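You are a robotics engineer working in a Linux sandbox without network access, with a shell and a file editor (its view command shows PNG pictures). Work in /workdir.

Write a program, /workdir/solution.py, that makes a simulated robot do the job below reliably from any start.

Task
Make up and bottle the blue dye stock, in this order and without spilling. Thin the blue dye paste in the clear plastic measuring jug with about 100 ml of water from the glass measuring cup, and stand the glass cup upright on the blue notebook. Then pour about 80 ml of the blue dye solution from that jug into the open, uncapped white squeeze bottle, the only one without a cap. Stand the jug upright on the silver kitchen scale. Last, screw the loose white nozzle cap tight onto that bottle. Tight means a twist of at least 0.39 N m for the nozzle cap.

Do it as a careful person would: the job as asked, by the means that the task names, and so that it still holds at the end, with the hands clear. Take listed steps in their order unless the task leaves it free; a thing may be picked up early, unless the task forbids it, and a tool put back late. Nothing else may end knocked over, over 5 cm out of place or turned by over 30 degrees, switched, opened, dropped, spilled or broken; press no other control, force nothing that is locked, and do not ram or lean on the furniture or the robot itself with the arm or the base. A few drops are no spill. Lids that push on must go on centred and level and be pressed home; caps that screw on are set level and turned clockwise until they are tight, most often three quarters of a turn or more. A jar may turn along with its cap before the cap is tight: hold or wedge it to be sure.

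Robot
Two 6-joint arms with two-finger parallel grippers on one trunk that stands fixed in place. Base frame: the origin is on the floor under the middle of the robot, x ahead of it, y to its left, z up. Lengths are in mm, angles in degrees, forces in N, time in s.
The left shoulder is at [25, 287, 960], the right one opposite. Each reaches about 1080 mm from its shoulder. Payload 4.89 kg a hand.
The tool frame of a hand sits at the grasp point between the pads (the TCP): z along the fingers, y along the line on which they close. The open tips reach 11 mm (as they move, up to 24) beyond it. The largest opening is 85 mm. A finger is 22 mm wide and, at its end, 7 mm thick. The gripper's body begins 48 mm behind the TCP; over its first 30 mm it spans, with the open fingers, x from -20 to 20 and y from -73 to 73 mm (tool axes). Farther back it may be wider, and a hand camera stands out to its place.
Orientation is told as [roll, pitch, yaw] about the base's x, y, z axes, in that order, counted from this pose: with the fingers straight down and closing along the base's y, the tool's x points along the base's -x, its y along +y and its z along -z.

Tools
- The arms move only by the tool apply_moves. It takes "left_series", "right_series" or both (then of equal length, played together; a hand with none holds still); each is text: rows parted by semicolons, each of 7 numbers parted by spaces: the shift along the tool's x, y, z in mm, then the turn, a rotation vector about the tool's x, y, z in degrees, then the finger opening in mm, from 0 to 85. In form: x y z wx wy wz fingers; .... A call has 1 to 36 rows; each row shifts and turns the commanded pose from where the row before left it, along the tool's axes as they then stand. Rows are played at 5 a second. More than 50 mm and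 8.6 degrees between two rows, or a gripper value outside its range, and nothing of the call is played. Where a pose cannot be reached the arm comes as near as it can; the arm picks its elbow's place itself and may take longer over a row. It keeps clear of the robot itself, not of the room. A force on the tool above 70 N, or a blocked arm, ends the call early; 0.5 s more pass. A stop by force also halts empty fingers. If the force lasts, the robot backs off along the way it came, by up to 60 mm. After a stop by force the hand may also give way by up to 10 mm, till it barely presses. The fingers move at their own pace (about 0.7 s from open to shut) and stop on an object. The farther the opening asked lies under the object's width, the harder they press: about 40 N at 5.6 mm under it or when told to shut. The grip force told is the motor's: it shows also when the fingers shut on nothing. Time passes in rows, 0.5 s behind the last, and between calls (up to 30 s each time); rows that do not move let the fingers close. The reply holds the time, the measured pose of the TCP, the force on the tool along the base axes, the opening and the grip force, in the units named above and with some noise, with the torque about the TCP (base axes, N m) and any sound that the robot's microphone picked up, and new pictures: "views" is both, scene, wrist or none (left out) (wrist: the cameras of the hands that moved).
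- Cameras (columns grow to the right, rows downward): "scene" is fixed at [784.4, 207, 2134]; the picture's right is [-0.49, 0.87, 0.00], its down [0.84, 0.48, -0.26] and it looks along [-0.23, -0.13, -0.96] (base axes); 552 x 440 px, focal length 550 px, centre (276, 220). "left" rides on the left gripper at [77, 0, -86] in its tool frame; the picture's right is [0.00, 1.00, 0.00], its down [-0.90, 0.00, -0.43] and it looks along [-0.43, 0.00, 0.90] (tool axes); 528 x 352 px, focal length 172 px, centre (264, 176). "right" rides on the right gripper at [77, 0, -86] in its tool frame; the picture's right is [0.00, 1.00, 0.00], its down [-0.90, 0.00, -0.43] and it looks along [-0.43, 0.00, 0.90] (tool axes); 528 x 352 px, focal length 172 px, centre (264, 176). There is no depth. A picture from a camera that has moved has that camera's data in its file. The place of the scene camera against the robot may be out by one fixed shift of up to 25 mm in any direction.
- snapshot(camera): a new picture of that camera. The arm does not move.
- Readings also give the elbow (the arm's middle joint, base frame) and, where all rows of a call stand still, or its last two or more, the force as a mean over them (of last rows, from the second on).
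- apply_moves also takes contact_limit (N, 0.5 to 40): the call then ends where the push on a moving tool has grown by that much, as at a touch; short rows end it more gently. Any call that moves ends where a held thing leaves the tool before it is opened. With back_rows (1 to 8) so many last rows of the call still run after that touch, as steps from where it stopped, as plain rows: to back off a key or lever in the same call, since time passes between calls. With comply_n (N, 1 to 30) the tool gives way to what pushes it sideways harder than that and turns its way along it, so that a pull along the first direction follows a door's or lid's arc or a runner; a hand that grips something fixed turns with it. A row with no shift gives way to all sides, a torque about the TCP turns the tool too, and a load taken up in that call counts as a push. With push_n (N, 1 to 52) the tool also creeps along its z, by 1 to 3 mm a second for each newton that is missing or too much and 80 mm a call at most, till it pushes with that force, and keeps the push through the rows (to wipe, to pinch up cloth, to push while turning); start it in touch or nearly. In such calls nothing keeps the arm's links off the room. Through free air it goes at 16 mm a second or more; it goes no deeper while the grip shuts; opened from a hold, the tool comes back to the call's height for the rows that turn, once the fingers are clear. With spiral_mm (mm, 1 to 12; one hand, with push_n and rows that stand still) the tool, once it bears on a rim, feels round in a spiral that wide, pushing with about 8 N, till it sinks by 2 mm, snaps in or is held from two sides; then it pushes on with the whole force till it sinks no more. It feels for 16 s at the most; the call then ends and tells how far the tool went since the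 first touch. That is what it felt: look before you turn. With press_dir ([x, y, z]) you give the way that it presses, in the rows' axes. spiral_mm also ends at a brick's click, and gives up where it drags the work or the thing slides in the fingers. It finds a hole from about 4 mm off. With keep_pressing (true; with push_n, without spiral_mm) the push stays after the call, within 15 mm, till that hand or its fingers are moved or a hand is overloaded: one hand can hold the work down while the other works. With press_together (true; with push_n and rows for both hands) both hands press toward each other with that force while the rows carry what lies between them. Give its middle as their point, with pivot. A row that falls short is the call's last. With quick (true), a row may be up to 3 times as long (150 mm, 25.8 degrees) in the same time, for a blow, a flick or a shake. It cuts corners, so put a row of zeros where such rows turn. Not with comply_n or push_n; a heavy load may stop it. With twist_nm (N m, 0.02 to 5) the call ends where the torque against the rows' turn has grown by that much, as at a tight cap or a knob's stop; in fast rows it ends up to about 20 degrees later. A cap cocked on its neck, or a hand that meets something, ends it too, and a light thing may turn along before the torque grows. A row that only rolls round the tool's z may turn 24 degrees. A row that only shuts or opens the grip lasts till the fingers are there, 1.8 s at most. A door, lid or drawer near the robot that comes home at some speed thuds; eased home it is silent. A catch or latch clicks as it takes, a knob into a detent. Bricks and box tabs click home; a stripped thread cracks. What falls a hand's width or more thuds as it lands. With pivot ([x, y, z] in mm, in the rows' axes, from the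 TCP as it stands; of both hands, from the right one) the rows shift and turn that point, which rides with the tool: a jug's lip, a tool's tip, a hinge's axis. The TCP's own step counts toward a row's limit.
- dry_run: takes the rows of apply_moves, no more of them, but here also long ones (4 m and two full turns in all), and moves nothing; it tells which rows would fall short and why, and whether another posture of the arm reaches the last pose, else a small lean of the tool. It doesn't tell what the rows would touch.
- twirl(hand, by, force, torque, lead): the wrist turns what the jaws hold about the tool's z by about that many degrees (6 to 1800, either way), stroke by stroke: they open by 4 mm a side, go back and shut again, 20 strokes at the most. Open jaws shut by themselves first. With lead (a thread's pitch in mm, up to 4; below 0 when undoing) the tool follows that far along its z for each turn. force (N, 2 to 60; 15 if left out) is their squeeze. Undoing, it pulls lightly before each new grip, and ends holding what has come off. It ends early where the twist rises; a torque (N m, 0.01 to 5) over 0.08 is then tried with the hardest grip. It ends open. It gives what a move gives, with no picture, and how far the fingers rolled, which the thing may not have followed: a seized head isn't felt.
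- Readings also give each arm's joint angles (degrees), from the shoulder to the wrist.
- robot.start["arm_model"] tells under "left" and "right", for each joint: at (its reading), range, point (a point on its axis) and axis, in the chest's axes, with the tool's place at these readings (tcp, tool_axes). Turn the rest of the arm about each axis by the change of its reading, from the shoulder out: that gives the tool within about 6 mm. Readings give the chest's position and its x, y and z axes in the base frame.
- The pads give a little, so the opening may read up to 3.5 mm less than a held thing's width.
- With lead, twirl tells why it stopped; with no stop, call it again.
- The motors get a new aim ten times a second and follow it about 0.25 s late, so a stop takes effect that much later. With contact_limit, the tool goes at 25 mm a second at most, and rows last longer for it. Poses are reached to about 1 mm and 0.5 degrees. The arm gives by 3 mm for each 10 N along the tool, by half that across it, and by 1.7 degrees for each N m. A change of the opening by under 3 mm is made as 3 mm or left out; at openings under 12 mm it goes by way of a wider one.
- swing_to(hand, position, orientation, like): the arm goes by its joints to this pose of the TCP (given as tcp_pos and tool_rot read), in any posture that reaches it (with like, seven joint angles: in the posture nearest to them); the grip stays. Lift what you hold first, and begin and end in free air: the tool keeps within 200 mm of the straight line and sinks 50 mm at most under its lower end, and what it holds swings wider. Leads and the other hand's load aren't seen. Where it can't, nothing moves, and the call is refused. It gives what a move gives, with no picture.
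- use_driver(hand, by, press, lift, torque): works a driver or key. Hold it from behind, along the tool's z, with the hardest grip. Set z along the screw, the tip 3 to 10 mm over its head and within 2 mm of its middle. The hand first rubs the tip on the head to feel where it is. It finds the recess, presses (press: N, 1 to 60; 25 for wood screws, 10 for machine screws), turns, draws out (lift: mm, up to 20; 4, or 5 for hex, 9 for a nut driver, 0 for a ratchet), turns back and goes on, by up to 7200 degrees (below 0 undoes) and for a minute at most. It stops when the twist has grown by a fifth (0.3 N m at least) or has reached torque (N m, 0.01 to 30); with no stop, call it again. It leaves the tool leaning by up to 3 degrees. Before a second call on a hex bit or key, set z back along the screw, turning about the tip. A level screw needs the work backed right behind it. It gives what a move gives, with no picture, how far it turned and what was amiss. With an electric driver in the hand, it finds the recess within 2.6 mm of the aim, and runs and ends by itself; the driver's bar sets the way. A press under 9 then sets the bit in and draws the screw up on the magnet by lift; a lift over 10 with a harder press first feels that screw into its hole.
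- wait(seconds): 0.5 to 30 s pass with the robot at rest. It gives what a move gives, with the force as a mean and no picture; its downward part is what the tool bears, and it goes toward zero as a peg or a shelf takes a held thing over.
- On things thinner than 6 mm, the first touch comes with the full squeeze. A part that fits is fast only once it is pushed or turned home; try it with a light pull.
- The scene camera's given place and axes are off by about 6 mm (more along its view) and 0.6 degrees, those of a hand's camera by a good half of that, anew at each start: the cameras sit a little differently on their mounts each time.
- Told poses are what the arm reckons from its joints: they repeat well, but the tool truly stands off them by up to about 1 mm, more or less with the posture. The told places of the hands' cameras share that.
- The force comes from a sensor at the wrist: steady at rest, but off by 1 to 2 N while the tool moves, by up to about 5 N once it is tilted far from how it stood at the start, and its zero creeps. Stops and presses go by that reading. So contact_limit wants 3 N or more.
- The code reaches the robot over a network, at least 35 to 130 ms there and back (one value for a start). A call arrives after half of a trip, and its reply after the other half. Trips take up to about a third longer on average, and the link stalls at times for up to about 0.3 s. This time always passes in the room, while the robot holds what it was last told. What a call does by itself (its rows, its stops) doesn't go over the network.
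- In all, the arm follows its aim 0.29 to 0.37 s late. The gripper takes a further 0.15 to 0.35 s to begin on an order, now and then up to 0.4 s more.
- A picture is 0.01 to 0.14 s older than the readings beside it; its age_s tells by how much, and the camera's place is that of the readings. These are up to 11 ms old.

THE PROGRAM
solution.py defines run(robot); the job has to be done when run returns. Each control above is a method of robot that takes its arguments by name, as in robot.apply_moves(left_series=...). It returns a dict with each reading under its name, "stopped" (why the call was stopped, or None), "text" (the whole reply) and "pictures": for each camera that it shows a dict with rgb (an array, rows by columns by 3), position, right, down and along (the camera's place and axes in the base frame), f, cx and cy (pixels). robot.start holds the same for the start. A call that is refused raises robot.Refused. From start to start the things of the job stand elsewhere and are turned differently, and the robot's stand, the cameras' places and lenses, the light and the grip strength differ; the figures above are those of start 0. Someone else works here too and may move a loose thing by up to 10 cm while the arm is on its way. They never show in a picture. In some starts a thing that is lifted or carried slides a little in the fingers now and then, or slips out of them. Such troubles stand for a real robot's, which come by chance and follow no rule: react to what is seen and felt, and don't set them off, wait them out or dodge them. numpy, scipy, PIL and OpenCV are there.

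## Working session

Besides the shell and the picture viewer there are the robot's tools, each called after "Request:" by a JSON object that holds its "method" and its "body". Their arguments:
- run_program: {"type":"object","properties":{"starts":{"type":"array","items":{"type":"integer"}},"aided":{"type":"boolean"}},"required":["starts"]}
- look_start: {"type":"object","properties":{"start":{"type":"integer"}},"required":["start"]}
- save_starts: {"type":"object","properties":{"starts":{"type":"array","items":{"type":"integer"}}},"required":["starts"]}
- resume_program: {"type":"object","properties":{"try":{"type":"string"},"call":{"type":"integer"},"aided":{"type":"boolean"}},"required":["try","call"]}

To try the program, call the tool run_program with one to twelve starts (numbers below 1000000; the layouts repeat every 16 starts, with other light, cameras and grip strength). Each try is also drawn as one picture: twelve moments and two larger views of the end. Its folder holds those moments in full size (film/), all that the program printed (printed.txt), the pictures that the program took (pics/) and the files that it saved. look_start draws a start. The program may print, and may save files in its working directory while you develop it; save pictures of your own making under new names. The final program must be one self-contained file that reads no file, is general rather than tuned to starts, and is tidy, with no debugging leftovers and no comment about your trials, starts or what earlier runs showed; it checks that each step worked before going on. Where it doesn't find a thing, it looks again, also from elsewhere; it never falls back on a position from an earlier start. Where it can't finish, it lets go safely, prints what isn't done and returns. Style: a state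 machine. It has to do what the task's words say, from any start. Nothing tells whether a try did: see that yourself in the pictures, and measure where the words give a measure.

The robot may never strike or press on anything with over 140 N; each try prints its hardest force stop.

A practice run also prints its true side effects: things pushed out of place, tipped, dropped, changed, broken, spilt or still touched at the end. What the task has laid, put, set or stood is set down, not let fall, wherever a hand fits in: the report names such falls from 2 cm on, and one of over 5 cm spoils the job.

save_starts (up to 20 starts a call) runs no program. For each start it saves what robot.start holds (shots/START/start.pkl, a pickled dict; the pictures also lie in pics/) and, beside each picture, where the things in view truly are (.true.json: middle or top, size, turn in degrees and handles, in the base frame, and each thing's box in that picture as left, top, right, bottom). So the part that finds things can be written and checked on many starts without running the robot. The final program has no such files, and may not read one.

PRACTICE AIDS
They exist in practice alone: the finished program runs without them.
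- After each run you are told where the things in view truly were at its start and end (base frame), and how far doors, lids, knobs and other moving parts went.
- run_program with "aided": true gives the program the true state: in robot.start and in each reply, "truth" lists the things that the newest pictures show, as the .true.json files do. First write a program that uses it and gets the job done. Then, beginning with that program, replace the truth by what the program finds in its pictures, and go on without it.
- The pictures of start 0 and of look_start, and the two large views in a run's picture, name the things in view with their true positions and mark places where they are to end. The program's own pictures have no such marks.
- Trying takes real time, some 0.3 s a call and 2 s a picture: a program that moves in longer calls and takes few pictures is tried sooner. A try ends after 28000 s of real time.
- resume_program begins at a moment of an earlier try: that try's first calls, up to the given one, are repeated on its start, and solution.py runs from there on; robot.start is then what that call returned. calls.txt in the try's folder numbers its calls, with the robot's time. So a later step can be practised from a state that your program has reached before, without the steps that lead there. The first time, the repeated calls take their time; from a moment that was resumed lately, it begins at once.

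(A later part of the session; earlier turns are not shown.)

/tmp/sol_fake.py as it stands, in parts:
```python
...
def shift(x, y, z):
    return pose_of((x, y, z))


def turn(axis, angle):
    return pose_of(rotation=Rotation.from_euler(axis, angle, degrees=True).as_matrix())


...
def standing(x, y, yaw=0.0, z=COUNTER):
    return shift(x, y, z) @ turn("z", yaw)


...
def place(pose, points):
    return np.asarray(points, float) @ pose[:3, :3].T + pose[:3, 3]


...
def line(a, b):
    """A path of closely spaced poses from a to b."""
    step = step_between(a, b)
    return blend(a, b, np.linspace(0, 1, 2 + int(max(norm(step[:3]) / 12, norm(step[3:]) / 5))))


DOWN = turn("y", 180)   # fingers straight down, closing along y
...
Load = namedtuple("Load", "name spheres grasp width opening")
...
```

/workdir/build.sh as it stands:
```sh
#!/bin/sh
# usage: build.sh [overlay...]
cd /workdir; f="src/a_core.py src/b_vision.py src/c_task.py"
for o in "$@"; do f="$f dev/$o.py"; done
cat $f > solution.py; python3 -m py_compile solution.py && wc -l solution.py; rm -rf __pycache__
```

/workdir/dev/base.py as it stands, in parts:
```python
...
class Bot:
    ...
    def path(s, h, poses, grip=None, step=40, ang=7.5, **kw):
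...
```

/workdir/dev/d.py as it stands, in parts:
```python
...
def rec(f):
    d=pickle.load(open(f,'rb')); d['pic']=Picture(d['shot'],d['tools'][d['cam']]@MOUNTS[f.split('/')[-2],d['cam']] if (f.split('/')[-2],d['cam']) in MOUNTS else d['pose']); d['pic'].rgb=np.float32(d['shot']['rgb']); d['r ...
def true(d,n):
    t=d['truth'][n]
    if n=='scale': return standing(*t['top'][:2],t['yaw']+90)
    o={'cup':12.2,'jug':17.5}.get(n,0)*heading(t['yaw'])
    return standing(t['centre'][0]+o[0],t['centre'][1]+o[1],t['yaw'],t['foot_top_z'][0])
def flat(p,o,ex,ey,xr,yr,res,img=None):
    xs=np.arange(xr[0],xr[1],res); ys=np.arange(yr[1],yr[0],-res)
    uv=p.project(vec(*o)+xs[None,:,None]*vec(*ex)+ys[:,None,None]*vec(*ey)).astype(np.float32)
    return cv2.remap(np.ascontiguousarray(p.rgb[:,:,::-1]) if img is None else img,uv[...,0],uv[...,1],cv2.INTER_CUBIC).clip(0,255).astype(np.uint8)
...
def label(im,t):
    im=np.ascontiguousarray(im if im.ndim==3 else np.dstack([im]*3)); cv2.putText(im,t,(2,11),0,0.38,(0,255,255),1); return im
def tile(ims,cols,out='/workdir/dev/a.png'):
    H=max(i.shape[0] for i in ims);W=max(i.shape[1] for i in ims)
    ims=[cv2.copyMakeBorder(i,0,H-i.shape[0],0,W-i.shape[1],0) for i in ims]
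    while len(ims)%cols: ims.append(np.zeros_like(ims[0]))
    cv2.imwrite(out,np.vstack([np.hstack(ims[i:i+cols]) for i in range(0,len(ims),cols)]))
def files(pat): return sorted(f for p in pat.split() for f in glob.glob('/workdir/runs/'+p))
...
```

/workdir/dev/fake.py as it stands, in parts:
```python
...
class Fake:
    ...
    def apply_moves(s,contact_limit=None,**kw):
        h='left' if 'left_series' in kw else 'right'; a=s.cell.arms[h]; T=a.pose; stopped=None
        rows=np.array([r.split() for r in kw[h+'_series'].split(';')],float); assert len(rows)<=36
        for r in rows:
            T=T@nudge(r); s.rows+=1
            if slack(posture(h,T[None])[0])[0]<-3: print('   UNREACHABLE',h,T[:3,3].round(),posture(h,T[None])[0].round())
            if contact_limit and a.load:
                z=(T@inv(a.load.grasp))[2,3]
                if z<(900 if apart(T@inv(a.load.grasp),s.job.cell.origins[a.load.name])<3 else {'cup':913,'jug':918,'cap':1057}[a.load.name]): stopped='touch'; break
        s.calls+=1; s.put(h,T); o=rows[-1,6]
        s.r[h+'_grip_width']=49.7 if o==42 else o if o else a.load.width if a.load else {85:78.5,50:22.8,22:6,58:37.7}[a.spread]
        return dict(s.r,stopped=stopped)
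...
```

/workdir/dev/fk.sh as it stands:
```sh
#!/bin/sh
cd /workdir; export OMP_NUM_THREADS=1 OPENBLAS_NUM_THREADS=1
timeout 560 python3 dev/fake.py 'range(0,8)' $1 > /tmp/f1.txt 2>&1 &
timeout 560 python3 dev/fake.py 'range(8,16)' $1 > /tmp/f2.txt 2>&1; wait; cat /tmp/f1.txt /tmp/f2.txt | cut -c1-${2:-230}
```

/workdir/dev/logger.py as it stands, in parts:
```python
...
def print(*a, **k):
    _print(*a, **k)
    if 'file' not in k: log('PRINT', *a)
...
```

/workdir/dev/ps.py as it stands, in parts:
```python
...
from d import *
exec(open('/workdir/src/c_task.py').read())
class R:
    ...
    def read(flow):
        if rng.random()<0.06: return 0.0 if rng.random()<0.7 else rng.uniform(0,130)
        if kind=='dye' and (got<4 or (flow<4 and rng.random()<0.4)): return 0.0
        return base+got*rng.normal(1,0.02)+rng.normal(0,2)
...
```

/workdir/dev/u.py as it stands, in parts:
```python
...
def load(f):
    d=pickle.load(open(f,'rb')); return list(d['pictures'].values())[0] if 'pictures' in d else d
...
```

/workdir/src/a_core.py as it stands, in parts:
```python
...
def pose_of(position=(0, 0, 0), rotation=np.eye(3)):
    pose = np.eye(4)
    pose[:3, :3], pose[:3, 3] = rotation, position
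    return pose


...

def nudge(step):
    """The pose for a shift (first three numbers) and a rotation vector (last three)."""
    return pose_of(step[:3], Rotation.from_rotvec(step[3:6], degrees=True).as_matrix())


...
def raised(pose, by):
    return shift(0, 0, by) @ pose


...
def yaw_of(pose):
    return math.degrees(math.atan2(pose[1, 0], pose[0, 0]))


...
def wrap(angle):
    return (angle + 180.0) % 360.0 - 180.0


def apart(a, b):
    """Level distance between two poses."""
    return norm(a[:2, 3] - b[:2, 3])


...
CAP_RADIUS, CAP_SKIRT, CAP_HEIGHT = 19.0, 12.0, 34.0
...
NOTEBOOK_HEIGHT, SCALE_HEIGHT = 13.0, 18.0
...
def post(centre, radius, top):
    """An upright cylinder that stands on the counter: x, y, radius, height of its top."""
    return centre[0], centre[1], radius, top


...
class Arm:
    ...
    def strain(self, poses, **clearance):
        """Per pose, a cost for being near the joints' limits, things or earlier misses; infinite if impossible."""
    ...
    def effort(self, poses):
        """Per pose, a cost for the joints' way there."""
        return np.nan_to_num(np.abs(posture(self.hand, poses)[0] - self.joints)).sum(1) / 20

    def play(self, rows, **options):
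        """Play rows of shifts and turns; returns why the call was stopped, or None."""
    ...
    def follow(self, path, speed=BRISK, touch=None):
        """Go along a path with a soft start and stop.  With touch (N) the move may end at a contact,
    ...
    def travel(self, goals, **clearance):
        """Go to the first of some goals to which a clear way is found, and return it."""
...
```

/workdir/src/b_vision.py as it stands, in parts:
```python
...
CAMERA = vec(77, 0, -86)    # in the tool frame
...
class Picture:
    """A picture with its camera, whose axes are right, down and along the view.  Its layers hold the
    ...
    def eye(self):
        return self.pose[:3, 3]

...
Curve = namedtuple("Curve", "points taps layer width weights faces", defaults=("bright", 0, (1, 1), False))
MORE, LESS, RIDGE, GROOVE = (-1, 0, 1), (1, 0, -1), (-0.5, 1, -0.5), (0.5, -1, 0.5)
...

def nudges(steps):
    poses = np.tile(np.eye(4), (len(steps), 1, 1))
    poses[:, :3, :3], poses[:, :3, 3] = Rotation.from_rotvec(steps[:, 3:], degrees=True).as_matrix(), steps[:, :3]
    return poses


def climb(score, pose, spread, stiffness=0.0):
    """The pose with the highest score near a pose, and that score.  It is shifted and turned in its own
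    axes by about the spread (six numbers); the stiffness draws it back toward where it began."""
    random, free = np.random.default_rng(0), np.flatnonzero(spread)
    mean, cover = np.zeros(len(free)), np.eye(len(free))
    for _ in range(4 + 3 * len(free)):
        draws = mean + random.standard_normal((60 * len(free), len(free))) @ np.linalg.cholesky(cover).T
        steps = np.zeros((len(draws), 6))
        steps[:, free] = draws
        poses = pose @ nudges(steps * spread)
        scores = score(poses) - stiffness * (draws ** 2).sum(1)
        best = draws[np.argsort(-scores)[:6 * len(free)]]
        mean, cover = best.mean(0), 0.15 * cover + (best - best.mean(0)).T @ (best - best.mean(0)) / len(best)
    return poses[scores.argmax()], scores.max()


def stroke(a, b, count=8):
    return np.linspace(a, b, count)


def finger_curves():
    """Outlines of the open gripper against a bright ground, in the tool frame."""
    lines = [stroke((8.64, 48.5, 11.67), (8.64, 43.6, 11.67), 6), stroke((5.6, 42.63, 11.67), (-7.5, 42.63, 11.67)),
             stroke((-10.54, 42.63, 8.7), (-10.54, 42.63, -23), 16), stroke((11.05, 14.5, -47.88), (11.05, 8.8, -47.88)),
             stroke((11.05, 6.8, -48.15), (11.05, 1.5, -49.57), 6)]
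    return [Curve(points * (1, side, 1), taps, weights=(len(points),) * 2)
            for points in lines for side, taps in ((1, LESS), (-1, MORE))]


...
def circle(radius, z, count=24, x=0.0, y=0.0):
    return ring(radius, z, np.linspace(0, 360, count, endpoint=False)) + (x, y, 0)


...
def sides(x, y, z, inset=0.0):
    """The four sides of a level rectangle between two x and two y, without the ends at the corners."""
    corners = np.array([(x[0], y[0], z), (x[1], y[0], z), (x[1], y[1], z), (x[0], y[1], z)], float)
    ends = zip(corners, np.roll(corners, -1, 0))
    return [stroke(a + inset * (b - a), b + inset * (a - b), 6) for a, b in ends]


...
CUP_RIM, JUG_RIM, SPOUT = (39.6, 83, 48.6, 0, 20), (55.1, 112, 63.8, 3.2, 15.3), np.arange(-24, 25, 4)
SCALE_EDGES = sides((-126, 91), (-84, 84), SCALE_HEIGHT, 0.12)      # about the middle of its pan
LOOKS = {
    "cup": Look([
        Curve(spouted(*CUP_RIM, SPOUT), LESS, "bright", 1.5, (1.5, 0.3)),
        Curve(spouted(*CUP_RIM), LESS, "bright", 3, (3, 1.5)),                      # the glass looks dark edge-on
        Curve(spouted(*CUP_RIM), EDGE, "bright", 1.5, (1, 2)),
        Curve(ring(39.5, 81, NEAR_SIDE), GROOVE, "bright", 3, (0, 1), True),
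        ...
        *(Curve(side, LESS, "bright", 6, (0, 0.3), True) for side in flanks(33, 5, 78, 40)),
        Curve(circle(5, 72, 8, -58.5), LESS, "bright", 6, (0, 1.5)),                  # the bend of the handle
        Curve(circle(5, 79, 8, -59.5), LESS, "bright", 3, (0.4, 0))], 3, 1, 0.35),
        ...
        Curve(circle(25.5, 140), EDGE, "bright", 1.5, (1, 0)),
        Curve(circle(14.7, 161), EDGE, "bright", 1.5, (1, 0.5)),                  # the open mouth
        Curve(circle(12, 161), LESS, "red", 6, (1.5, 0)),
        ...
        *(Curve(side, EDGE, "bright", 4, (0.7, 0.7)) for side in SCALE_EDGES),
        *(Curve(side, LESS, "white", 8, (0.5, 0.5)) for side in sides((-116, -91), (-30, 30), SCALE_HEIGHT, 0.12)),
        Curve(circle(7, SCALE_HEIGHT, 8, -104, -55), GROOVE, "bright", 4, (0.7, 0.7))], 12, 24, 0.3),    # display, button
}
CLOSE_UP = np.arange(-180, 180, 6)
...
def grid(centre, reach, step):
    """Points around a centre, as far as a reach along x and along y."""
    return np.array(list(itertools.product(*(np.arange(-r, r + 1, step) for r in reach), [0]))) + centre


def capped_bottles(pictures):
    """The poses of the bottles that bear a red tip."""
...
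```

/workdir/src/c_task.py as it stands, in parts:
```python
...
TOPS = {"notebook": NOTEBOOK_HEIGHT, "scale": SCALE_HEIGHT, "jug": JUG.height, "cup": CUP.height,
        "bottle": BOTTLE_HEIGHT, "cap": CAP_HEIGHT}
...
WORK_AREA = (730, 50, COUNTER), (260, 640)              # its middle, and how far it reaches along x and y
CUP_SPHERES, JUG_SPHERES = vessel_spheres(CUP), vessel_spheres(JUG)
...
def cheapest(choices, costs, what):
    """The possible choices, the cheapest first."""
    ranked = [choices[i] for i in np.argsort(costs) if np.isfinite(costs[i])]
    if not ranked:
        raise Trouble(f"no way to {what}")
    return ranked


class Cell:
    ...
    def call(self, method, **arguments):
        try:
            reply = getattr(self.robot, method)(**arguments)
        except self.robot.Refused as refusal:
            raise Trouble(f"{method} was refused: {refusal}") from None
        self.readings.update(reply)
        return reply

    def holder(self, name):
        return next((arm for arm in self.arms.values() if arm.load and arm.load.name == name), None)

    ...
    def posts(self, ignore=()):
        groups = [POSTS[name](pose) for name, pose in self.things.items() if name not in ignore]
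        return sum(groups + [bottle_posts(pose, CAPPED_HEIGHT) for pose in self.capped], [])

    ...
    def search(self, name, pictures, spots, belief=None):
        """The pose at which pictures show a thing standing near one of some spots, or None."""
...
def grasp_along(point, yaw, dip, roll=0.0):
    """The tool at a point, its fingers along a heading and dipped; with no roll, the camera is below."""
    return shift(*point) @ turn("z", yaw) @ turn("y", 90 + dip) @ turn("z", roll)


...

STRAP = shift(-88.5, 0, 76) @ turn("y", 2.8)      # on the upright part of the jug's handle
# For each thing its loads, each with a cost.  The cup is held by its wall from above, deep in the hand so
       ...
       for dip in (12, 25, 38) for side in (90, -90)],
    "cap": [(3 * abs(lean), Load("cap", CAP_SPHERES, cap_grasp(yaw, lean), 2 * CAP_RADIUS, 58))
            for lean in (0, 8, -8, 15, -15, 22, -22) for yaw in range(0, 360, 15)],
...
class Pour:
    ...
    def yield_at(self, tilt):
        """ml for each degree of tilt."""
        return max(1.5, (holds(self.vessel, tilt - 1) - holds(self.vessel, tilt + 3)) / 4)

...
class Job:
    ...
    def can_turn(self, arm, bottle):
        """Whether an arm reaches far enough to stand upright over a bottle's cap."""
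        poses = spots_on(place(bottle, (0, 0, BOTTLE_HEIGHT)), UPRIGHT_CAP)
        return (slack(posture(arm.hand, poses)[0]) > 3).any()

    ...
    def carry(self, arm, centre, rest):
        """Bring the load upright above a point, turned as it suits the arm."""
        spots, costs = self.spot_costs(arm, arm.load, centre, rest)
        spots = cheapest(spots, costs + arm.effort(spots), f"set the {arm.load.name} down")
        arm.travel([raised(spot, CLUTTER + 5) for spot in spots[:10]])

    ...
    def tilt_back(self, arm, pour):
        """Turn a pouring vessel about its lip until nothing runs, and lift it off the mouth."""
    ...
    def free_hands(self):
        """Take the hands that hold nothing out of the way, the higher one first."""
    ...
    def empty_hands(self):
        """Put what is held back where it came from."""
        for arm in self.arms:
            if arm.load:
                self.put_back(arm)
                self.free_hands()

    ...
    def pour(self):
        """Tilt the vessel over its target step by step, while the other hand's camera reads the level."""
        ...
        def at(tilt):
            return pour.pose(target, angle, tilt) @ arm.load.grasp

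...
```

```bash
cd /workdir; for d in runs/027*; do echo "## $d"; sed -n '/VARIANT/,$p' $d/log.txt | grep -E "LIFTED|left the|test/take/move|PRINT|confirm" | sed 's/stopped in row.*measured one//' | cut -c1-170; done
```

```text
## runs/027_start66
  see 42 test/take/confirm jug  0.67 0.13 err [-0.9  1.3  1.8] 
  LIFTED side25 true tilt 1 1 off [-1.5  1.6  0.8] [-1.1  1.3  1.3] F 23.9 6.0
  see 48 test/take/confirm jug  0.72 0.17 err [ 0.2  0.  -1.1] 
  LIFTED top66 true tilt 0 0 off [-1.1  0.1  0.1] [-1.3  0.3  0.3] F 24.0 22.4
  see 54 test/take/confirm jug  0.75 0.29 err [-0.9  0.8  0.7] 
  call 148 test/take/move/follow/play stopped in row 9 (right hand): the force on the tool changed by as much as was asked; the commanded pose now l [] [] [ 359.5  400.5 
PRINT test: the fingers met something on the way to the jug
  see 56 test/take/confirm jug  0.71 0.19 err [-1.4  0.1  0.3] 
  LIFTED top66 true tilt 0 1 off [-1.3  0.8 -0.1] [-0.7  0.7 -0.1] F 23.7 22.4
  see 62 test/take/confirm jug  0.70 0.19 err [-1.2 -0.3 -0.1] 
  LIFTED top68 true tilt 0 0 off [0.6 0.6 1.3] [0.5 0.6 1.1] F 23.9 22.4
  see 68 test/take/confirm jug  0.68 0.17 err [-1.   0.6  1.3] 
  LIFTED side25 true tilt 1 1 off [-1.4 -2.4  0.2] [-1.7 -3.   0.4] F 23.3 6.0
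  see 74 test/take/confirm jug  0.73 0.19 err [-0.3 -0.1 -1.7] 
  LIFTED top66 true tilt 0 0 off [-0.3  0.4  0.5] [-0.5  0.2  0.6] F 23.6 22.4
  see 80 test/take/confirm jug  0.72 0.19 err [-0.2  0.2 -0.3] 
  LIFTED top68 true tilt 0 0 off [0.1 0.6 1.3] [-0.1  0.8  1.2] F 23.6 22.4
PRINT done
## runs/027_start83
  see 40 test/take/confirm jug  0.71 0.23 err [-0.6 -0.2  1.7] 
  LIFTED side25 true tilt 1 1 off [-1.7  2.3  1.4] [-2.3  2.6  1.5] F 22.8 6.0
  see 46 test/take/confirm jug  0.78 0.15 err [-0.5 -1.2 -1.4] 
  LIFTED top66 true tilt 1 1 off [-2.  -0.6  0.1] [-2.  -0.5  0.2] F 23.9 22.4
  see 52 test/take/confirm jug  0.77 0.24 err [ 0.  -0.5 -0. ] 
  LIFTED side38 true tilt 1 1 off [-1.6 -9.8  0.3] [-1.9 -9.8  0.5] F 23.6 6.0
  see 58 test/take/confirm jug  0.76 0.15 err [-1.2 -1.4  1. ] 
  LIFTED top66 true tilt 0 0 off [-1.1 -0.4  0.2] [-0.3 -1.1 -0.1] F 23.8 22.4
  see 64 test/take/confirm jug  0.76 0.16 err [-1.4 -1.4 -2. ] 
  LIFTED top68 true tilt 0 0 off [-1.  -0.4  0.2] [-0.7 -0.5 -0.1] F 24.3 22.4
  see 70 test/take/confirm jug  0.73 0.25 err [ 0.1 -0.7  1.8] 
  LIFTED side25 true tilt 1 1 off [-2.   0.7  0.5] [-1.3  0.9  0.5] F 23.6 6.0
  see 76 test/take/confirm jug  0.76 0.15 err [-0.4 -1.3  2.3] 
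  LIFTED top66 true tilt 0 0 off [-0.6 -0.9 -0.7] [-0.8 -0.7 -0. ] F 24.0 22.4
  see 82 test/take/confirm jug  0.76 0.15 err [-0.6 -1.  -1.9] 
  LIFTED top68 true tilt 1 1 off [-1.5 -0.5 -0. ] [-1.3 -0.3 -0.5] F 23.8 22.4
PRINT done
## runs/027_start92
  see 44 test/take/confirm jug  0.66 0.15 err [-0.3  0.1  3.4] 
  LIFTED side25 true tilt 0 1 off [-1.8 -1.6  0.6] [-1.2 -1.8  0.6] F 30.2 6.1
  see 50 test/take/confirm jug  0.69 0.15 err [-0.3  0.5  0.7] 
  LIFTED top66 true tilt 0 0 off [-0.  -0.2  0.6] [ 0.2 -0.   0.2] F 31.2 22.3
  see 56 test/take/confirm jug  0.73 0.29 err [-0.8 -0.1  0.7] 
  call 153 test/take/move/follow/play stopped in row 9 (right hand): the force on the tool changed by as much as was asked; the commanded pose now l [] [] [ 359.2  399.6 
PRINT test: the fingers met something on the way to the jug
  see 58 test/take/confirm jug  0.71 0.18 err [ 0.2 -0.   1.3] 
  LIFTED top66 true tilt 0 0 off [-0.8  0.8  0.8] [-0.3  0.2  0.7] F 30.9 22.3
  see 64 test/take/confirm jug  0.67 0.19 err [-0.3  0.2  0.4] 
  LIFTED top68 true tilt 0 0 off [-0.2 -0.6 -0.2] [-0.3 -0.  -0.6] F 30.9 22.3
  see 70 test/take/confirm jug  0.68 0.15 err [0.  0.2 0.3] 
  LIFTED side25 true tilt 1 1 off [-1.2 -0.7  1.6] [-1.4 -0.5  2.1] F 30.3 6.1
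  see 76 test/take/confirm jug  0.70 0.18 err [-0.3  0.4  1.1] 
  LIFTED top66 true tilt 0 0 off [-0.1  0.3 -0.6] [-0.2  0.5 -0.4] F 30.3 22.3
  see 82 test/take/confirm jug  0.68 0.20 err [-0.2 -0.4 -2.2] 
  LIFTED top68 true tilt 0 0 off [-1.  -0.3 -0.7] [-0.3 -0.   0.5] F 30.7 22.3
PRINT done
```

```bash
cd /workdir; python3 - <<'E'
import sys; sys.path.insert(0,'dev')
from d import *
ims=[];fl=[]
for f in files('027_start83/040* 027_start83/041* 027_start83/047* 027_start83/053*'):
    d=rec(f); ims.append(label(np.uint8(d['pic'].rgb[:,:,::-1]),d['tag']))
for f in files('027_start83/040* 027_start92/044*'):
    d=rec(f); T=true(d,'jug'); im=flat(d['pic'],place(T,(0,-11,0)),T[:3,0],(0,0,1),(-130,2),(20,130),0.25)[:352*2]
    for z in range(20,130,10): cv2.putText(im,str(z),(0,int((130-z)*4)),0,0.35,(0,0,255),1); cv2.line(im,(20,int((130-z)*4)),(40,int((130-z)*4)),(0,0,255))
    for x in range(-120,0,10): cv2.putText(im,str(x),(int((x+130)*4)-10,10),0,0.3,(0,0,255),1)
    ims.append(im)
tile(ims,3)
E
```

```text
(no output)
```

View /workdir/dev/a.png

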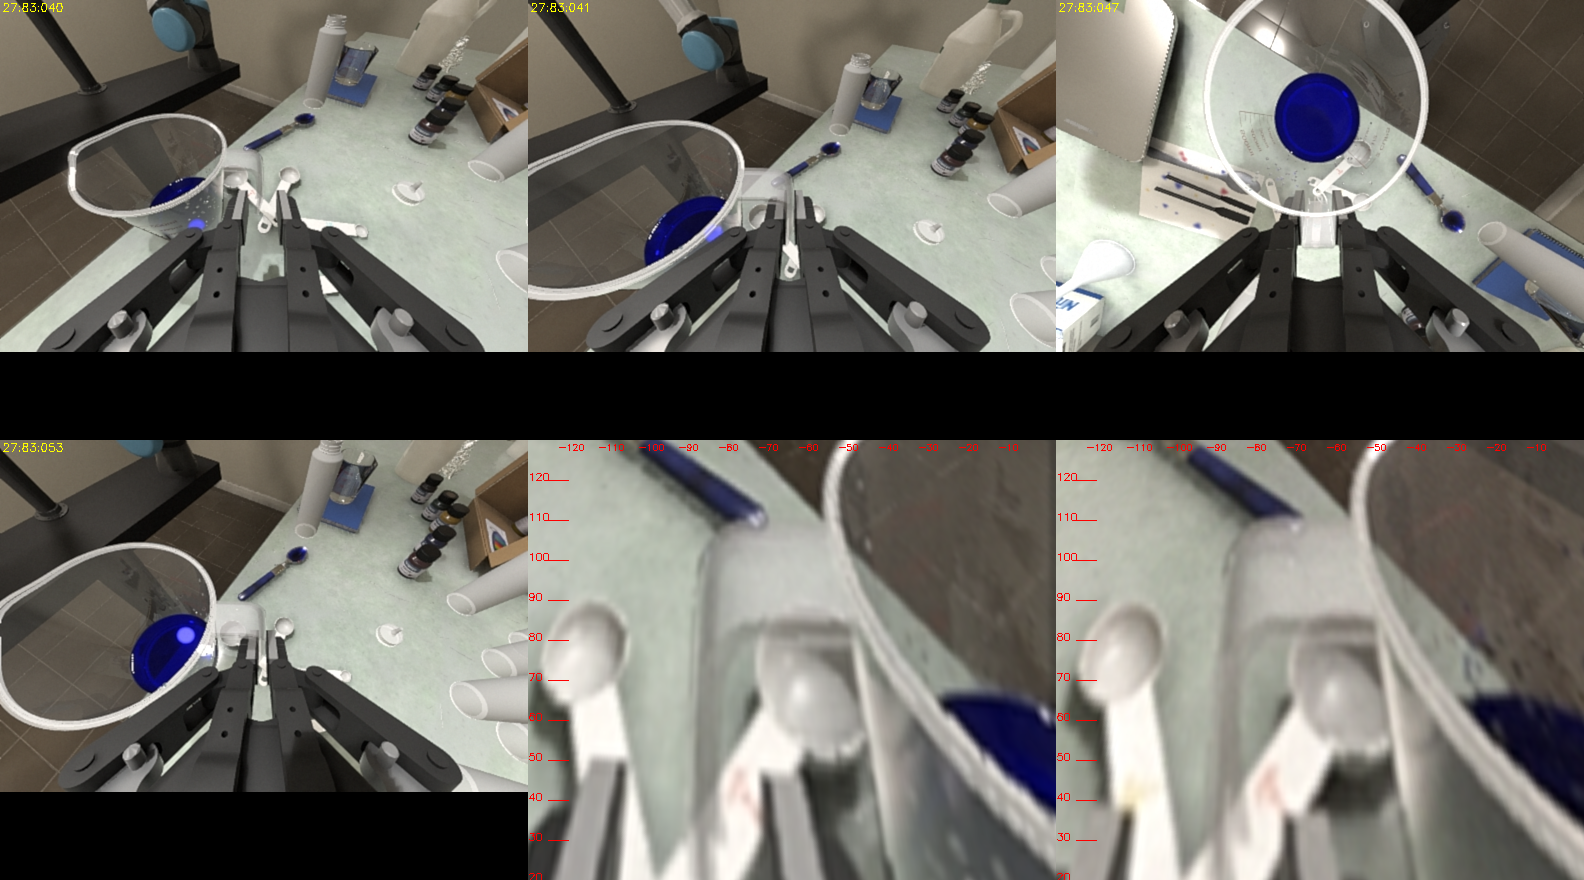

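```bash
cd /workdir; python3 - <<'E'
import sys; sys.path.insert(0,'/workdir/dev'); from ed import Ed
with Ed('src/c_task.py') as e:
    e.cut('STRAP = shift(-88.5','    "cap": [(3 * abs(lean)','''def bar_grasp(reach, lean):
    """Fingers on the top bar of the jug's handle, so near its wall that the jug cannot swing."""
    return standing(-reach, 0, 180, 100) @ turn("y", lean) @ DOWN


def strap_grasp(side, dip):
    """Fingers from the side on both faces of the upright part of the jug's handle."""
    return shift(-88, 0, 69) @ turn("y", 2.8) @ grasp_along((0, 0, 0), side, dip, 180) @ shift(0, 0, -14)


# For each thing its loads, each with a cost.  The cup is held by its wall, deep in the hand.
LOADS = {
    "cup": [(abs(skew) * 0.8, Load("cup", CUP_SPHERES, standing(0, 0, side + skew, 54.5) @ DOWN, 78.5, 85))
            for skew in range(-48, 49, 12) for side in (0, 180)],
    "jug": [(3 * abs(lean - 8), Load("jug", JUG_SPHERES, bar_grasp(reach, lean), 22.5, 50))
            for reach, lean in ((67, 8), (68, 0), (70, 16))]
    + [(15 + abs(dip - 25), Load("jug", JUG_SPHERES, strap_grasp(side, dip), 6.0, 22))
       for dip in (12, 25, 38) for side in (90, -90)],
''')
E
sed -n 195,235p src/c_task.py; cat > dev/fake_hooks.py <<'E'
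_lc=job.load_cost
def lc(arm,load,step,_lc=_lc):
    c=_lc(arm,load,step)
    if load.name=='jug' and np.isfinite(c): print(arm.hand[0]+str([i for i,(k,l) in enumerate(LOADS['jug']) if l is load][0])+':%.0f'%c,end=' ')
    return c
job.load_cost=lc
E
sh dev/fk.sh
```

```text
        arm.load = arm.load._replace(grasp=grasp)


# ---------------------------------------------------------------- ways to hold things

def grasp_along(point, yaw, dip, roll=0.0):
    """The tool at a point, its fingers along a heading and dipped; with no roll, the camera is below."""
    return shift(*point) @ turn("z", yaw) @ turn("y", 90 + dip) @ turn("z", roll)


def cap_grasp(yaw, lean):
    """Fingers around the cap's skirt, their tips just clear of what the cap stands on."""
    height = fingertip(2 * CAP_RADIUS) * math.cos(math.radians(lean)) + 11 * math.sin(math.radians(abs(lean))) + 1.5
    return standing(0, 0, yaw, CAP_SKIRT / 2) @ turn("y", lean) @ shift(0, 0, height - CAP_SKIRT / 2) @ DOWN


def bar_grasp(reach, lean):
    """Fingers on the top bar of the jug's handle, so near its wall that the jug cannot swing."""
    return standing(-reach, 0, 180, 100) @ turn("y", lean) @ DOWN


def strap_grasp(side, dip):
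    """Fingers from the side on both faces of the upright part of the jug's handle."""
    return shift(-88, 0, 69) @ turn("y", 2.8) @ grasp_along((0, 0, 0), side, dip, 180) @ shift(0, 0, -14)


# For each thing its loads, each with a cost.  The cup is held by its wall, deep in the hand.
LOADS = {
    "cup": [(abs(skew) * 0.8, Load("cup", CUP_SPHERES, standing(0, 0, side + skew, 54.5) @ DOWN, 78.5, 85))
            for skew in range(-48, 49, 12) for side in (0, 180)],
    "jug": [(3 * abs(lean - 8), Load("jug", JUG_SPHERES, bar_grasp(reach, lean), 22.5, 50))
            for reach, lean in ((67, 8), (68, 0), (70, 16))]
    + [(15 + abs(dip - 25), Load("jug", JUG_SPHERES, strap_grasp(side, dip), 6.0, 22))
       for dip in (12, 25, 38) for side in (90, -90)],
    "cap": [(3 * abs(lean), Load("cap", CAP_SPHERES, cap_grasp(yaw, lean), 2 * CAP_RADIUS, 58))
            for lean in (0, 8, -8, 15, -15, 22, -22) for yaw in range(0, 360, 15)],
}
UPRIGHT_CAP = LOADS["cap"][0][1]
APPROACH = {"cup": 58.0, "jug": 45.0, "cap": 45.0}      # the fingers come in on a thing from so far back


0 None None None rows 1232 calls 118 cpu 13.4 [ l cup 12]r0:87 r1:86 r4:122 r6:92 r8:89 l0:212 l1:212 l2:129 l3:206 l5:114 l7:101 [ r jug 0][ l cap 65]done
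1 None None None rows 1103 calls 110 cpu 11.8 [ l cup 8]r0:86 r1:86 r2:95 r4:115 r6:91 r8:89 l0:212 l1:212 l2:212 l3:224 l5:123 l7:104 [ r jug 0][ l cap 3]done
2 None None None rows 1158 calls 113 cpu 14.3 [ l cup 8]r4:115 r6:91 r8:89 l0:212 l1:212 l2:212 l3:198 l5:123 l7:104 [ r jug 6][ l cap 17]done
3 None None None rows 1241 calls 114 cpu 13.2 [ l cup 12]r1:91 r4:148 r6:94 r7:120 r8:97 [ r jug 6][ l cap 81]done
4 None None None rows 1190 calls 116 cpu 16.7 [ l cup 8]r1:91 r4:117 r6:90 r8:89 l0:214 l1:213 l2:220 l3:207 l5:126 l7:117 [ r jug 6][ l cap 8]done
5 None None None rows 1163 calls 114 cpu 12.9 [ l cup 8]r1:88 r4:115 r6:91 r8:89 l0:212 l1:212 l2:212 l3:219 l5:123 l7:104 [ r jug 6][ l cap 42]done
6 None None None rows 1229 calls 120 cpu 16.6 [ l cup 2]r4:125 r6:90 r8:89 l0:219 l1:212 l2:228 l3:190 l5:116 l7:105 [ r jug 6][ l cap 33]done
7 None None None rows 1195 calls 114 cpu 19.8 [ l cup 8]r0:86 r1:86 r2:88 r4:131 r6:94 r7:153 r8:97 l0:230 l1:223 l2:256 l3:268 l5:161 l7:223 [ r jug 0][ l cap 33]done
8 None None None rows 1192 calls 113 cpu 13.4 [ l cup 8]r0:86 r1:86 r4:117 r6:90 r8:89 l0:214 l1:213 l2:222 l3:207 l5:126 l7:117 [ r jug 0][ l cap 65]done
9 None None None rows 1111 calls 112 cpu 14.7 [ l cup 8]r0:95 r1:86 r4:117 r6:90 r8:89 l0:214 l1:213 l2:220 l3:207 l5:126 l7:117 [ r jug 0][ l cap 9]done
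10 None None None rows 1103 calls 110 cpu 10.5 [ l cup 8]r0:86 r1:86 r4:122 r6:92 r8:89 l0:212 l1:212 l2:129 l3:206 l5:114 l7:101 [ r jug 0][ l cap 23]done
11 None None None rows 1144 calls 113 cpu 15.7 [ l cup 8]r0:95 r1:86 r4:117 r6:90 r8:89 l0:214 l1:213 l2:220 l3:207 l5:126 l7:117 [ r jug 0][ l cap 28]done
12 None None None rows 1189 calls 111 cpu 13.9 [ l cup 4]r1:102 r4:125 r6:106 r8:170 l0:224 l1:236 l3:197 l5:114 l7:103 [ r jug 6][ l cap 114]done
13 None None None rows 1180 calls 116 cpu 11.4 [ l cup 8]r1:92 r4:117 r6:90 r8:89 l0:214 l1:213 l2:220 l3:207 l5:126 l7:117 [ r jug 6][ l cap 2]done
14 None None None rows 1131 calls 110 cpu 13.0 [ l cup 8]r0:86 r1:86 r2:95 r4:115 r6:91 r8:89 l0:212 l1:212 l2:212 l3:224 l5:123 l7:104 [ r jug 0][ l cap 112]done
15 None None None rows 1136 calls 112 cpu 16.1 [ l cup 8]r0:86 r1:86 r2:99 r4:117 r6:90 r8:89 l0:214 l1:213 l2:225 l3:207 l5:126 l7:117 [ r jug 0][ l cap 30]done
```

```bash
cd /workdir; rm dev/fake_hooks.py; for d in runs/027*; do sed -n '/VARIANT/,$p' $d/log.txt | awk '/VARIANT/{v=$2} v~/side/ && /HELD|gauge|VARIANT/' | sed 's/ F \[.*//' | cut -c1-120; done; python3 - <<'E'
import sys; sys.path.insert(0,'dev')
from d import *
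ims=[]
for f in files('024_start95/056* 024_start95/057* 024_start95/058* 024_start95/066*'):
    d=rec(f); ims.append(label(np.uint8(d['pic'].rgb[:,:,::-1]),d['tag']))
tile(ims,2)
E
```

```text
  VARIANT side25
  gauge 43 jug 0.80 [ 0.6 -1.  -0.6 -0.3 -0.8 -0.2]
  HELD call 111 jug err [-0.5  2.6  1.5  0.9] tilt 0.1 z 929.5 w 6.0
  VARIANT side38
  VARIANT side25
  HELD call 204 jug err [-1.4 -2.4  0.2  0.4] tilt 0.6 z 966.8 w 6.0
  gauge 69 jug 0.79 [ 0.2 -1.1 -2.2  0.3 -0.7 -0.9]
  HELD call 206 jug err [-0.7 -0.   0.4 -0.4] tilt 1.4 z 966.9 w 6.0
  VARIANT side25
  HELD call 105 jug err [-1.7  2.3  1.4  0.8] tilt 0.2 z 967.6 w 6.0
  gauge 41 jug 0.82 [ 1.6 -1.   1.3 -0.4  0.4 -0.8]
  VARIANT side38
  HELD call 150 jug err [-1.6 -9.8  0.4  0.7] tilt 0.3 z 966.7 w 6.0
  gauge 53 jug 0.84 [ -4.1  -1.  -10.8  -0.5  -1.3  -0.8]
  HELD call 152 jug err [-1.3  1.9  2.2 -0.6] tilt 1.6 z 966.2 w 6.0
  VARIANT side25
  gauge 71 jug 0.81 [ 1.1 -1.4 -0.7 -0.5  0.1 -0.4]
  VARIANT side25
  HELD call 112 jug err [-1.8 -1.6  0.6 -0.1] tilt 0.1 z 967.4 w 6.1
  gauge 45 jug 0.76 [-0.1 -1.  -1.8  0.3  0.1 -0.8]
  HELD call 114 jug err [-0.3  0.5  0.5  0.2] tilt 0.8 z 967.8 w 6.1
  VARIANT side38
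  VARIANT side25
  gauge 71 jug 0.77 [-0.4 -0.8 -2.2  0.3 -0.5 -0.5]
  HELD call 210 jug err [-0.6  2.5  2.1  0.2] tilt 0.8 z 968.1 w 6.1
```

View /workdir/dev/a.png

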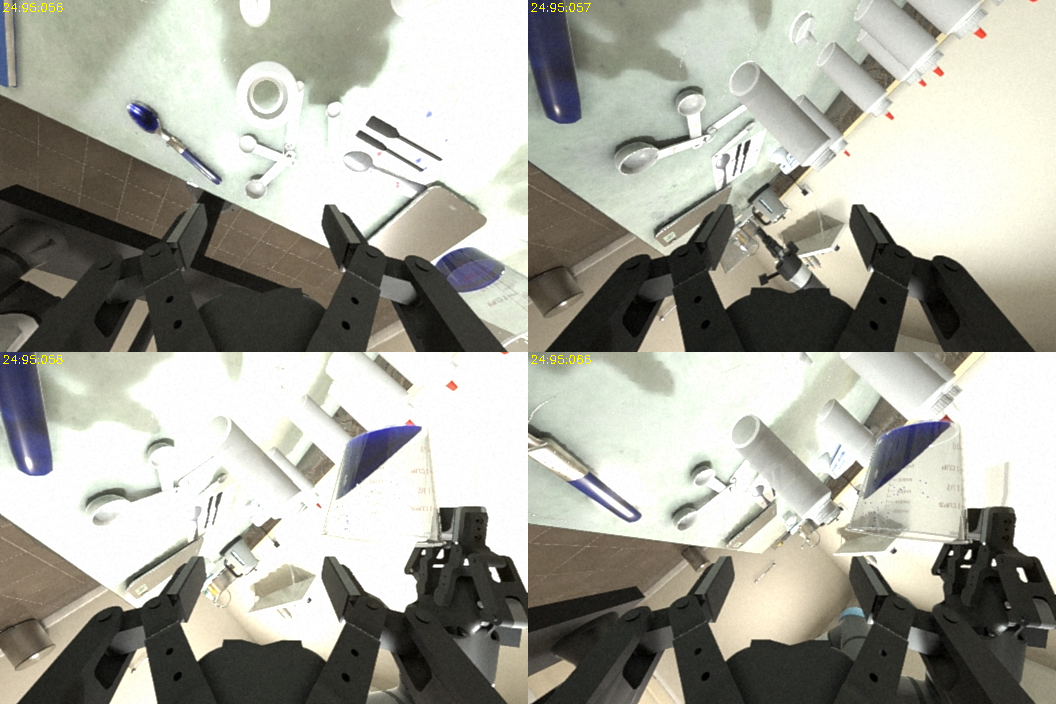

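```bash
cd /workdir; python3 - <<'E'
import sys; sys.path.insert(0,'/workdir/dev'); from ed import Ed
with Ed('src/c_task.py') as e:
    e('''        if pour and self.cell.holder(pour.source):
            self.tilt_back(self.cell.holder(pour.source), pour)
        self.free_hands()
        if self.failures[len(self.steps)] % 3 == 0:
            self.empty_hands()
''','''        arm = pour and self.cell.holder(pour.source)
        if arm:
            self.tilt_back(arm, pour)
        self.free_hands()
        if self.failures[len(self.steps)] % 3 == 0:
            self.empty_hands()
        elif arm:
            self.carry(arm, self.cell.origins[pour.source][:3, 3], None)
''')
E
./build.sh; awk 'length>120{print FILENAME":"FNR": "length": "$0}' src/*.py; python3 -m pyflakes solution.py 2>&1 | head; python3 - <<'E'
import ast,re
s=open('/workdir/solution.py').read(); t=ast.parse(s)
names=[n.name for n in ast.walk(t) if isinstance(n,(ast.FunctionDef,ast.ClassDef))]+[x.id for n in t.body if isinstance(n,ast.Assign) for tg in n.targets for x in ast.walk(tg) if isinstance(x,ast.Name)]
print([n for n in names if len(re.findall(r'\b'+n+r'\b',s))<2])
E
```

```text
1550 solution.py
src/a_core.py:263: 135:     others = np.float32(others[((others[:, :3].T + others[:, 3]).T > low).all(1) & ((others[:, :3].T - others[:, 3]).T < high).all(1)])
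src/a_core.py:418: 121:             rows /= np.maximum(1, np.maximum(norm(rows[:, :3], axis=1) / 49.5, norm(rows[:, 3:], axis=1) / 8.5))[:, None]
src/b_vision.py:29: 123:         return cv2.remap(self.layers[layer], np.float32(columns), np.float32(rows), cv2.INTER_LINEAR, borderValue=math.nan)
src/b_vision.py:112: 121:              stroke((-10.54, 42.63, 8.7), (-10.54, 42.63, -23), 16), stroke((11.05, 14.5, -47.88), (11.05, 8.8, -47.88)),
src/b_vision.py:197: 122:         Curve(circle(7, SCALE_HEIGHT, 8, -104, -55), GROOVE, "bright", 4, (0.7, 0.7))], 12, 24, 0.3),    # display, button
src/b_vision.py:279: 132:     steps = np.array([(x, 0, z, 0, a, 0) for x, z, a in itertools.product(range(-12, 13, 2), range(-16, 17, 2), range(-15, 16, 3))])
src/b_vision.py:318: 121:     enters, leaves = points[usable][:, 2], (points[..., 2] + chord * sight[..., 2])[usable]    # at the near and far wall
src/c_task.py:90: 123:         return self.posts(ignore) + [post((back + 3000, 0), 3000, top), post((back - 100, max(left, 560) + 200), 200, top),
src/c_task.py:97: 123:         picture, views = Picture(self.call("snapshot", camera=arm.hand)["pictures"][arm.hand]), self.finger_views[arm.hand]
src/c_task.py:138: 123:         self.capped += [pose for pose in capped_bottles(pictures) if all(apart(pose, other) > 25 for other in self.capped)]
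src/c_task.py:140: 132:             pose = self.things[name] if name in self.things else self.search(name, pictures, grid(*WORK_AREA, LOOKS[name].step + 2))
src/c_task.py:156: 124:             if max(norm(aside), apart(pose, belief) / 3) < tolerance and abs(wrap(yaw_of(pose) - yaw_of(belief))) <= turned:
src/c_task.py:188: 122:         costs = 200 * hidden.mean(1) + norm(poses[:, :3, 3] - centre, axis=1) / 10 + arm.strain(poses) + arm.effort(poses)
src/c_task.py:448: 123:         lines = target + np.linspace(0.3, 1, 12)[:, None] * (poses[:, :3, :3] @ CAMERA + poses[:, :3, 3] - target)[:, None]
src/c_task.py:578: 121:             arm.follow(np.array([at(t) for t in np.linspace(before, tilt, 4)[1:]]), (4, min(1, 3 / pour.yield_at(tilt))))
src/c_task.py:662: 126:         draw = next((d for d in draws if self.can_turn(self.turner, raised(d @ self.things["bottle"], CAP_HEIGHT))), draws[0])
python3.13: No module named pyflakes
['nudge']
```

```bash
cd /workdir; grep -n "nudge(" dev/*.py | cut -c1-80 | head; python3 - <<'E'
import sys; sys.path.insert(0,'/workdir/dev'); from ed import Ed
with Ed('src/a_core.py') as e:
    e('''def nudge(step):
    """The pose for a shift (first three numbers) and a rotation vector (last three)."""
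    return pose_of(step[:3], Rotation.from_rotvec(step[3:6], degrees=True).as_matrix())
''','''def nudges(steps):
    """The poses for rows of a shift (first three numbers) and a rotation vector (last three)."""
    poses = np.tile(np.eye(4), (len(steps), 1, 1))
    poses[:, :3, :3], poses[:, :3, 3] = Rotation.from_rotvec(steps[:, 3:], degrees=True).as_matrix(), steps[:, :3]
    return poses
''')
    e('''    others = np.float32(others[((others[:, :3].T + others[:, 3]).T > low).all(1) & ((others[:, :3].T - others[:, 3]).T < high).all(1)])
''','''    near = (others[:, :3] + others[:, 3:] > low) & (others[:, :3] - others[:, 3:] < high)
    others = np.float32(others[near.all(1)])
''')
    e('''            rows /= np.maximum(1, np.maximum(norm(rows[:, :3], axis=1) / 49.5, norm(rows[:, 3:], axis=1) / 8.5))[:, None]
            stopped = self.play(rows, **''','''            excess = np.maximum(norm(rows[:, :3], axis=1) / 49.5, norm(rows[:, 3:], axis=1) / 8.5).clip(1)
            stopped = self.play(rows / excess[:, None], **''')
with Ed('src/b_vision.py') as e:
    e.cut('def nudges(steps):','def climb(','')
    e('''np.float32(rows), cv2.INTER_LINEAR, borderValue=math.nan)''','''np.float32(rows), cv2.INTER_LINEAR,
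                         borderValue=math.nan)''')
    e('''    lines = [stroke((8.64, 48.5, 11.67), (8.64, 43.6, 11.67), 6), stroke((5.6, 42.63, 11.67), (-7.5, 42.63, 11.67)),
             stroke((-10.54, 42.63, 8.7), (-10.54, 42.63, -23), 16), stroke((11.05, 14.5, -47.88), (11.05, 8.8, -47.88)),
''','''    lines = [stroke((8.64, 48.5, 11.67), (8.64, 43.6, 11.67), 6),
             stroke((5.6, 42.63, 11.67), (-7.5, 42.63, 11.67)),
             stroke((-10.54, 42.63, 8.7), (-10.54, 42.63, -23), 16),
             stroke((11.05, 14.5, -47.88), (11.05, 8.8, -47.88)),
''')
    e('''        *(Curve(side, LESS, "white", 8, (0.5, 0.5)) for side in sides((-116, -91), (-30, 30), SCALE_HEIGHT, 0.12)),
        Curve(circle(7, SCALE_HEIGHT, 8, -104, -55), GROOVE, "bright", 4, (0.7, 0.7))], 12, 24, 0.3),    # display, button
''','''        *(Curve(side, LESS, "white", 8, (0.5, 0.5)) for side in SCALE_DISPLAY),
        Curve(SCALE_BUTTON, GROOVE, "bright", 4, (0.7, 0.7))], 12, 24, 0.3),
''')
    e('''# about the middle of its pan
''','''# about the middle of its pan
SCALE_DISPLAY = sides((-116, -91), (-30, 30), SCALE_HEIGHT, 0.12)
SCALE_BUTTON = circle(7, SCALE_HEIGHT, 8, -104, -55)
''')
    e('''    steps = np.array([(x, 0, z, 0, a, 0) for x, z, a in itertools.product(range(-12, 13, 2), range(-16, 17, 2), range(-15, 16, 3))])
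''','''    steps = np.array(list(itertools.product(range(-12, 13, 2), [0], range(-16, 17, 2), [0], range(-15, 16, 3), [0])))
''')
    e('''[usable]    # at the near and far wall''','''[usable]   # near and far wall''')
    e('''"bright", 1.5, (1, 0.5)),                  # the open mouth''','''"bright", 1.5, (1, 0.5)),                    # the open mouth''')
    e('''"bright", 6, (0, 1.5)),                  # the bend''','''"bright", 6, (0, 1.5)),                # the bend''')
with Ed('src/c_task.py') as e:
    e('''        return self.posts(ignore) + [post((back + 3000, 0), 3000, top), post((back - 100, max(left, 560) + 200), 200, top),
                                     post((back - 100, min(right, -560) - 200), 200, top)]
''','''        beside = [post((back - 100, y), 200, top) for y in (max(left, 560) + 200, min(right, -560) - 200)]
        return self.posts(ignore) + [post((back + 3000, 0), 3000, top)] + beside
''')
    e('''        picture, views = Picture(self.call("snapshot", camera=arm.hand)["pictures"][arm.hand]), self.finger_views[arm.hand]
''','''        picture = Picture(self.call("snapshot", camera=arm.hand)["pictures"][arm.hand])
        views = self.finger_views[arm.hand]
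''')
    e('''        self.capped += [pose for pose in capped_bottles(pictures) if all(apart(pose, other) > 25 for other in self.capped)]
        for name in TOPS:
            pose = self.things[name] if name in self.things else self.search(name, pictures, grid(*WORK_AREA, LOOKS[name].step + 2))
''','''        self.capped += [pose for pose in capped_bottles(pictures)
                        if all(apart(pose, other) > 25 for other in self.capped)]
        for name in [name for name in TOPS if name not in self.things]:
            pose = self.search(name, pictures, grid(*WORK_AREA, LOOKS[name].step + 2))
''')
    e('''            if max(norm(aside), apart(pose, belief) / 3) < tolerance and abs(wrap(yaw_of(pose) - yaw_of(belief))) <= turned:
''','''            twist = abs(wrap(yaw_of(pose) - yaw_of(belief)))
            if max(norm(aside), apart(pose, belief) / 3) < tolerance and twist <= turned:
''')
    e('''axis=1) / 10 + arm.strain(poses) + arm.effort(poses)
        arm.travel(cheapest(poses, costs, f"look''','''axis=1) / 10
        arm.travel(cheapest(poses, costs + arm.strain(poses) + arm.effort(poses), f"look''')
    e('''        lines = target + np.linspace(0.3, 1, 12)[:, None] * (poses[:, :3, :3] @ CAMERA + poses[:, :3, 3] - target)[:, None]
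''','''        eyes = poses[:, :3, :3] @ CAMERA + poses[:, :3, 3]
        lines = target + np.linspace(0.3, 1, 12)[:, None] * (eyes - target)[:, None]
''')
    e('''            arm.follow(np.array([at(t) for t in np.linspace(before, tilt, 4)[1:]]), (4, min(1, 3 / pour.yield_at(tilt))))
''','''            speed = 4, min(1, 3 / pour.yield_at(tilt))
            arm.follow(np.array([at(t) for t in np.linspace(before, tilt, 4)[1:]]), speed)
''')
    e('''        draw = next((d for d in draws if self.can_turn(self.turner, raised(d @ self.things["bottle"], CAP_HEIGHT))), draws[0])
''','''        hover = raised(self.things["bottle"], CAP_HEIGHT)
        draw = next((draw for draw in draws if self.can_turn(self.turner, draw @ hover)), draws[0])
''')
E
sed -i 's/T=T@nudge(r)/T=T@nudges(r[None,:6])[0]/' dev/fake.py; ./build.sh; awk 'length>120{print FILENAME":"FNR": "length": "$0}' src/*.py; sh dev/fk.sh; ./build.sh logger
```

```text
dev/dryprog.py:60:def nudge(step):
dev/fake.py:39:            T=T@nudge(r); s.rows+=1
1558 solution.py
0 None None None rows 1232 calls 118 cpu 16.8 [ l cup 12][ r jug 0][ l cap 65]done
1 None None None rows 1103 calls 110 cpu 13.9 [ l cup 8][ r jug 0][ l cap 3]done
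2 None None None rows 1158 calls 113 cpu 13.4 [ l cup 8][ r jug 6][ l cap 17]done
3 None None None rows 1241 calls 114 cpu 13.6 [ l cup 12][ r jug 6][ l cap 81]done
4 None None None rows 1190 calls 116 cpu 17.4 [ l cup 8][ r jug 6][ l cap 8]done
5 None None None rows 1163 calls 114 cpu 11.1 [ l cup 8][ r jug 6][ l cap 42]done
6 None None None rows 1229 calls 120 cpu 18.7 [ l cup 2][ r jug 6][ l cap 33]done
7 None None None rows 1195 calls 114 cpu 21.6 [ l cup 8][ r jug 0][ l cap 33]done
8 None None None rows 1192 calls 113 cpu 15.1 [ l cup 8][ r jug 0][ l cap 65]done
9 None None None rows 1111 calls 112 cpu 16.7 [ l cup 8][ r jug 0][ l cap 9]done
10 None None None rows 1103 calls 110 cpu 14.2 [ l cup 8][ r jug 0][ l cap 23]done
11 None None None rows 1144 calls 113 cpu 17.5 [ l cup 8][ r jug 0][ l cap 28]done
12 None None None rows 1189 calls 111 cpu 17.4 [ l cup 4][ r jug 6][ l cap 114]done
13 None None None rows 1180 calls 116 cpu 10.5 [ l cup 8][ r jug 6][ l cap 2]done
14 None None None rows 1131 calls 110 cpu 12.0 [ l cup 8][ r jug 0][ l cap 112]done
15 None None None rows 1136 calls 112 cpu 12.4 [ l cup 8][ r jug 0][ l cap 30]done
1686 solution.py
```

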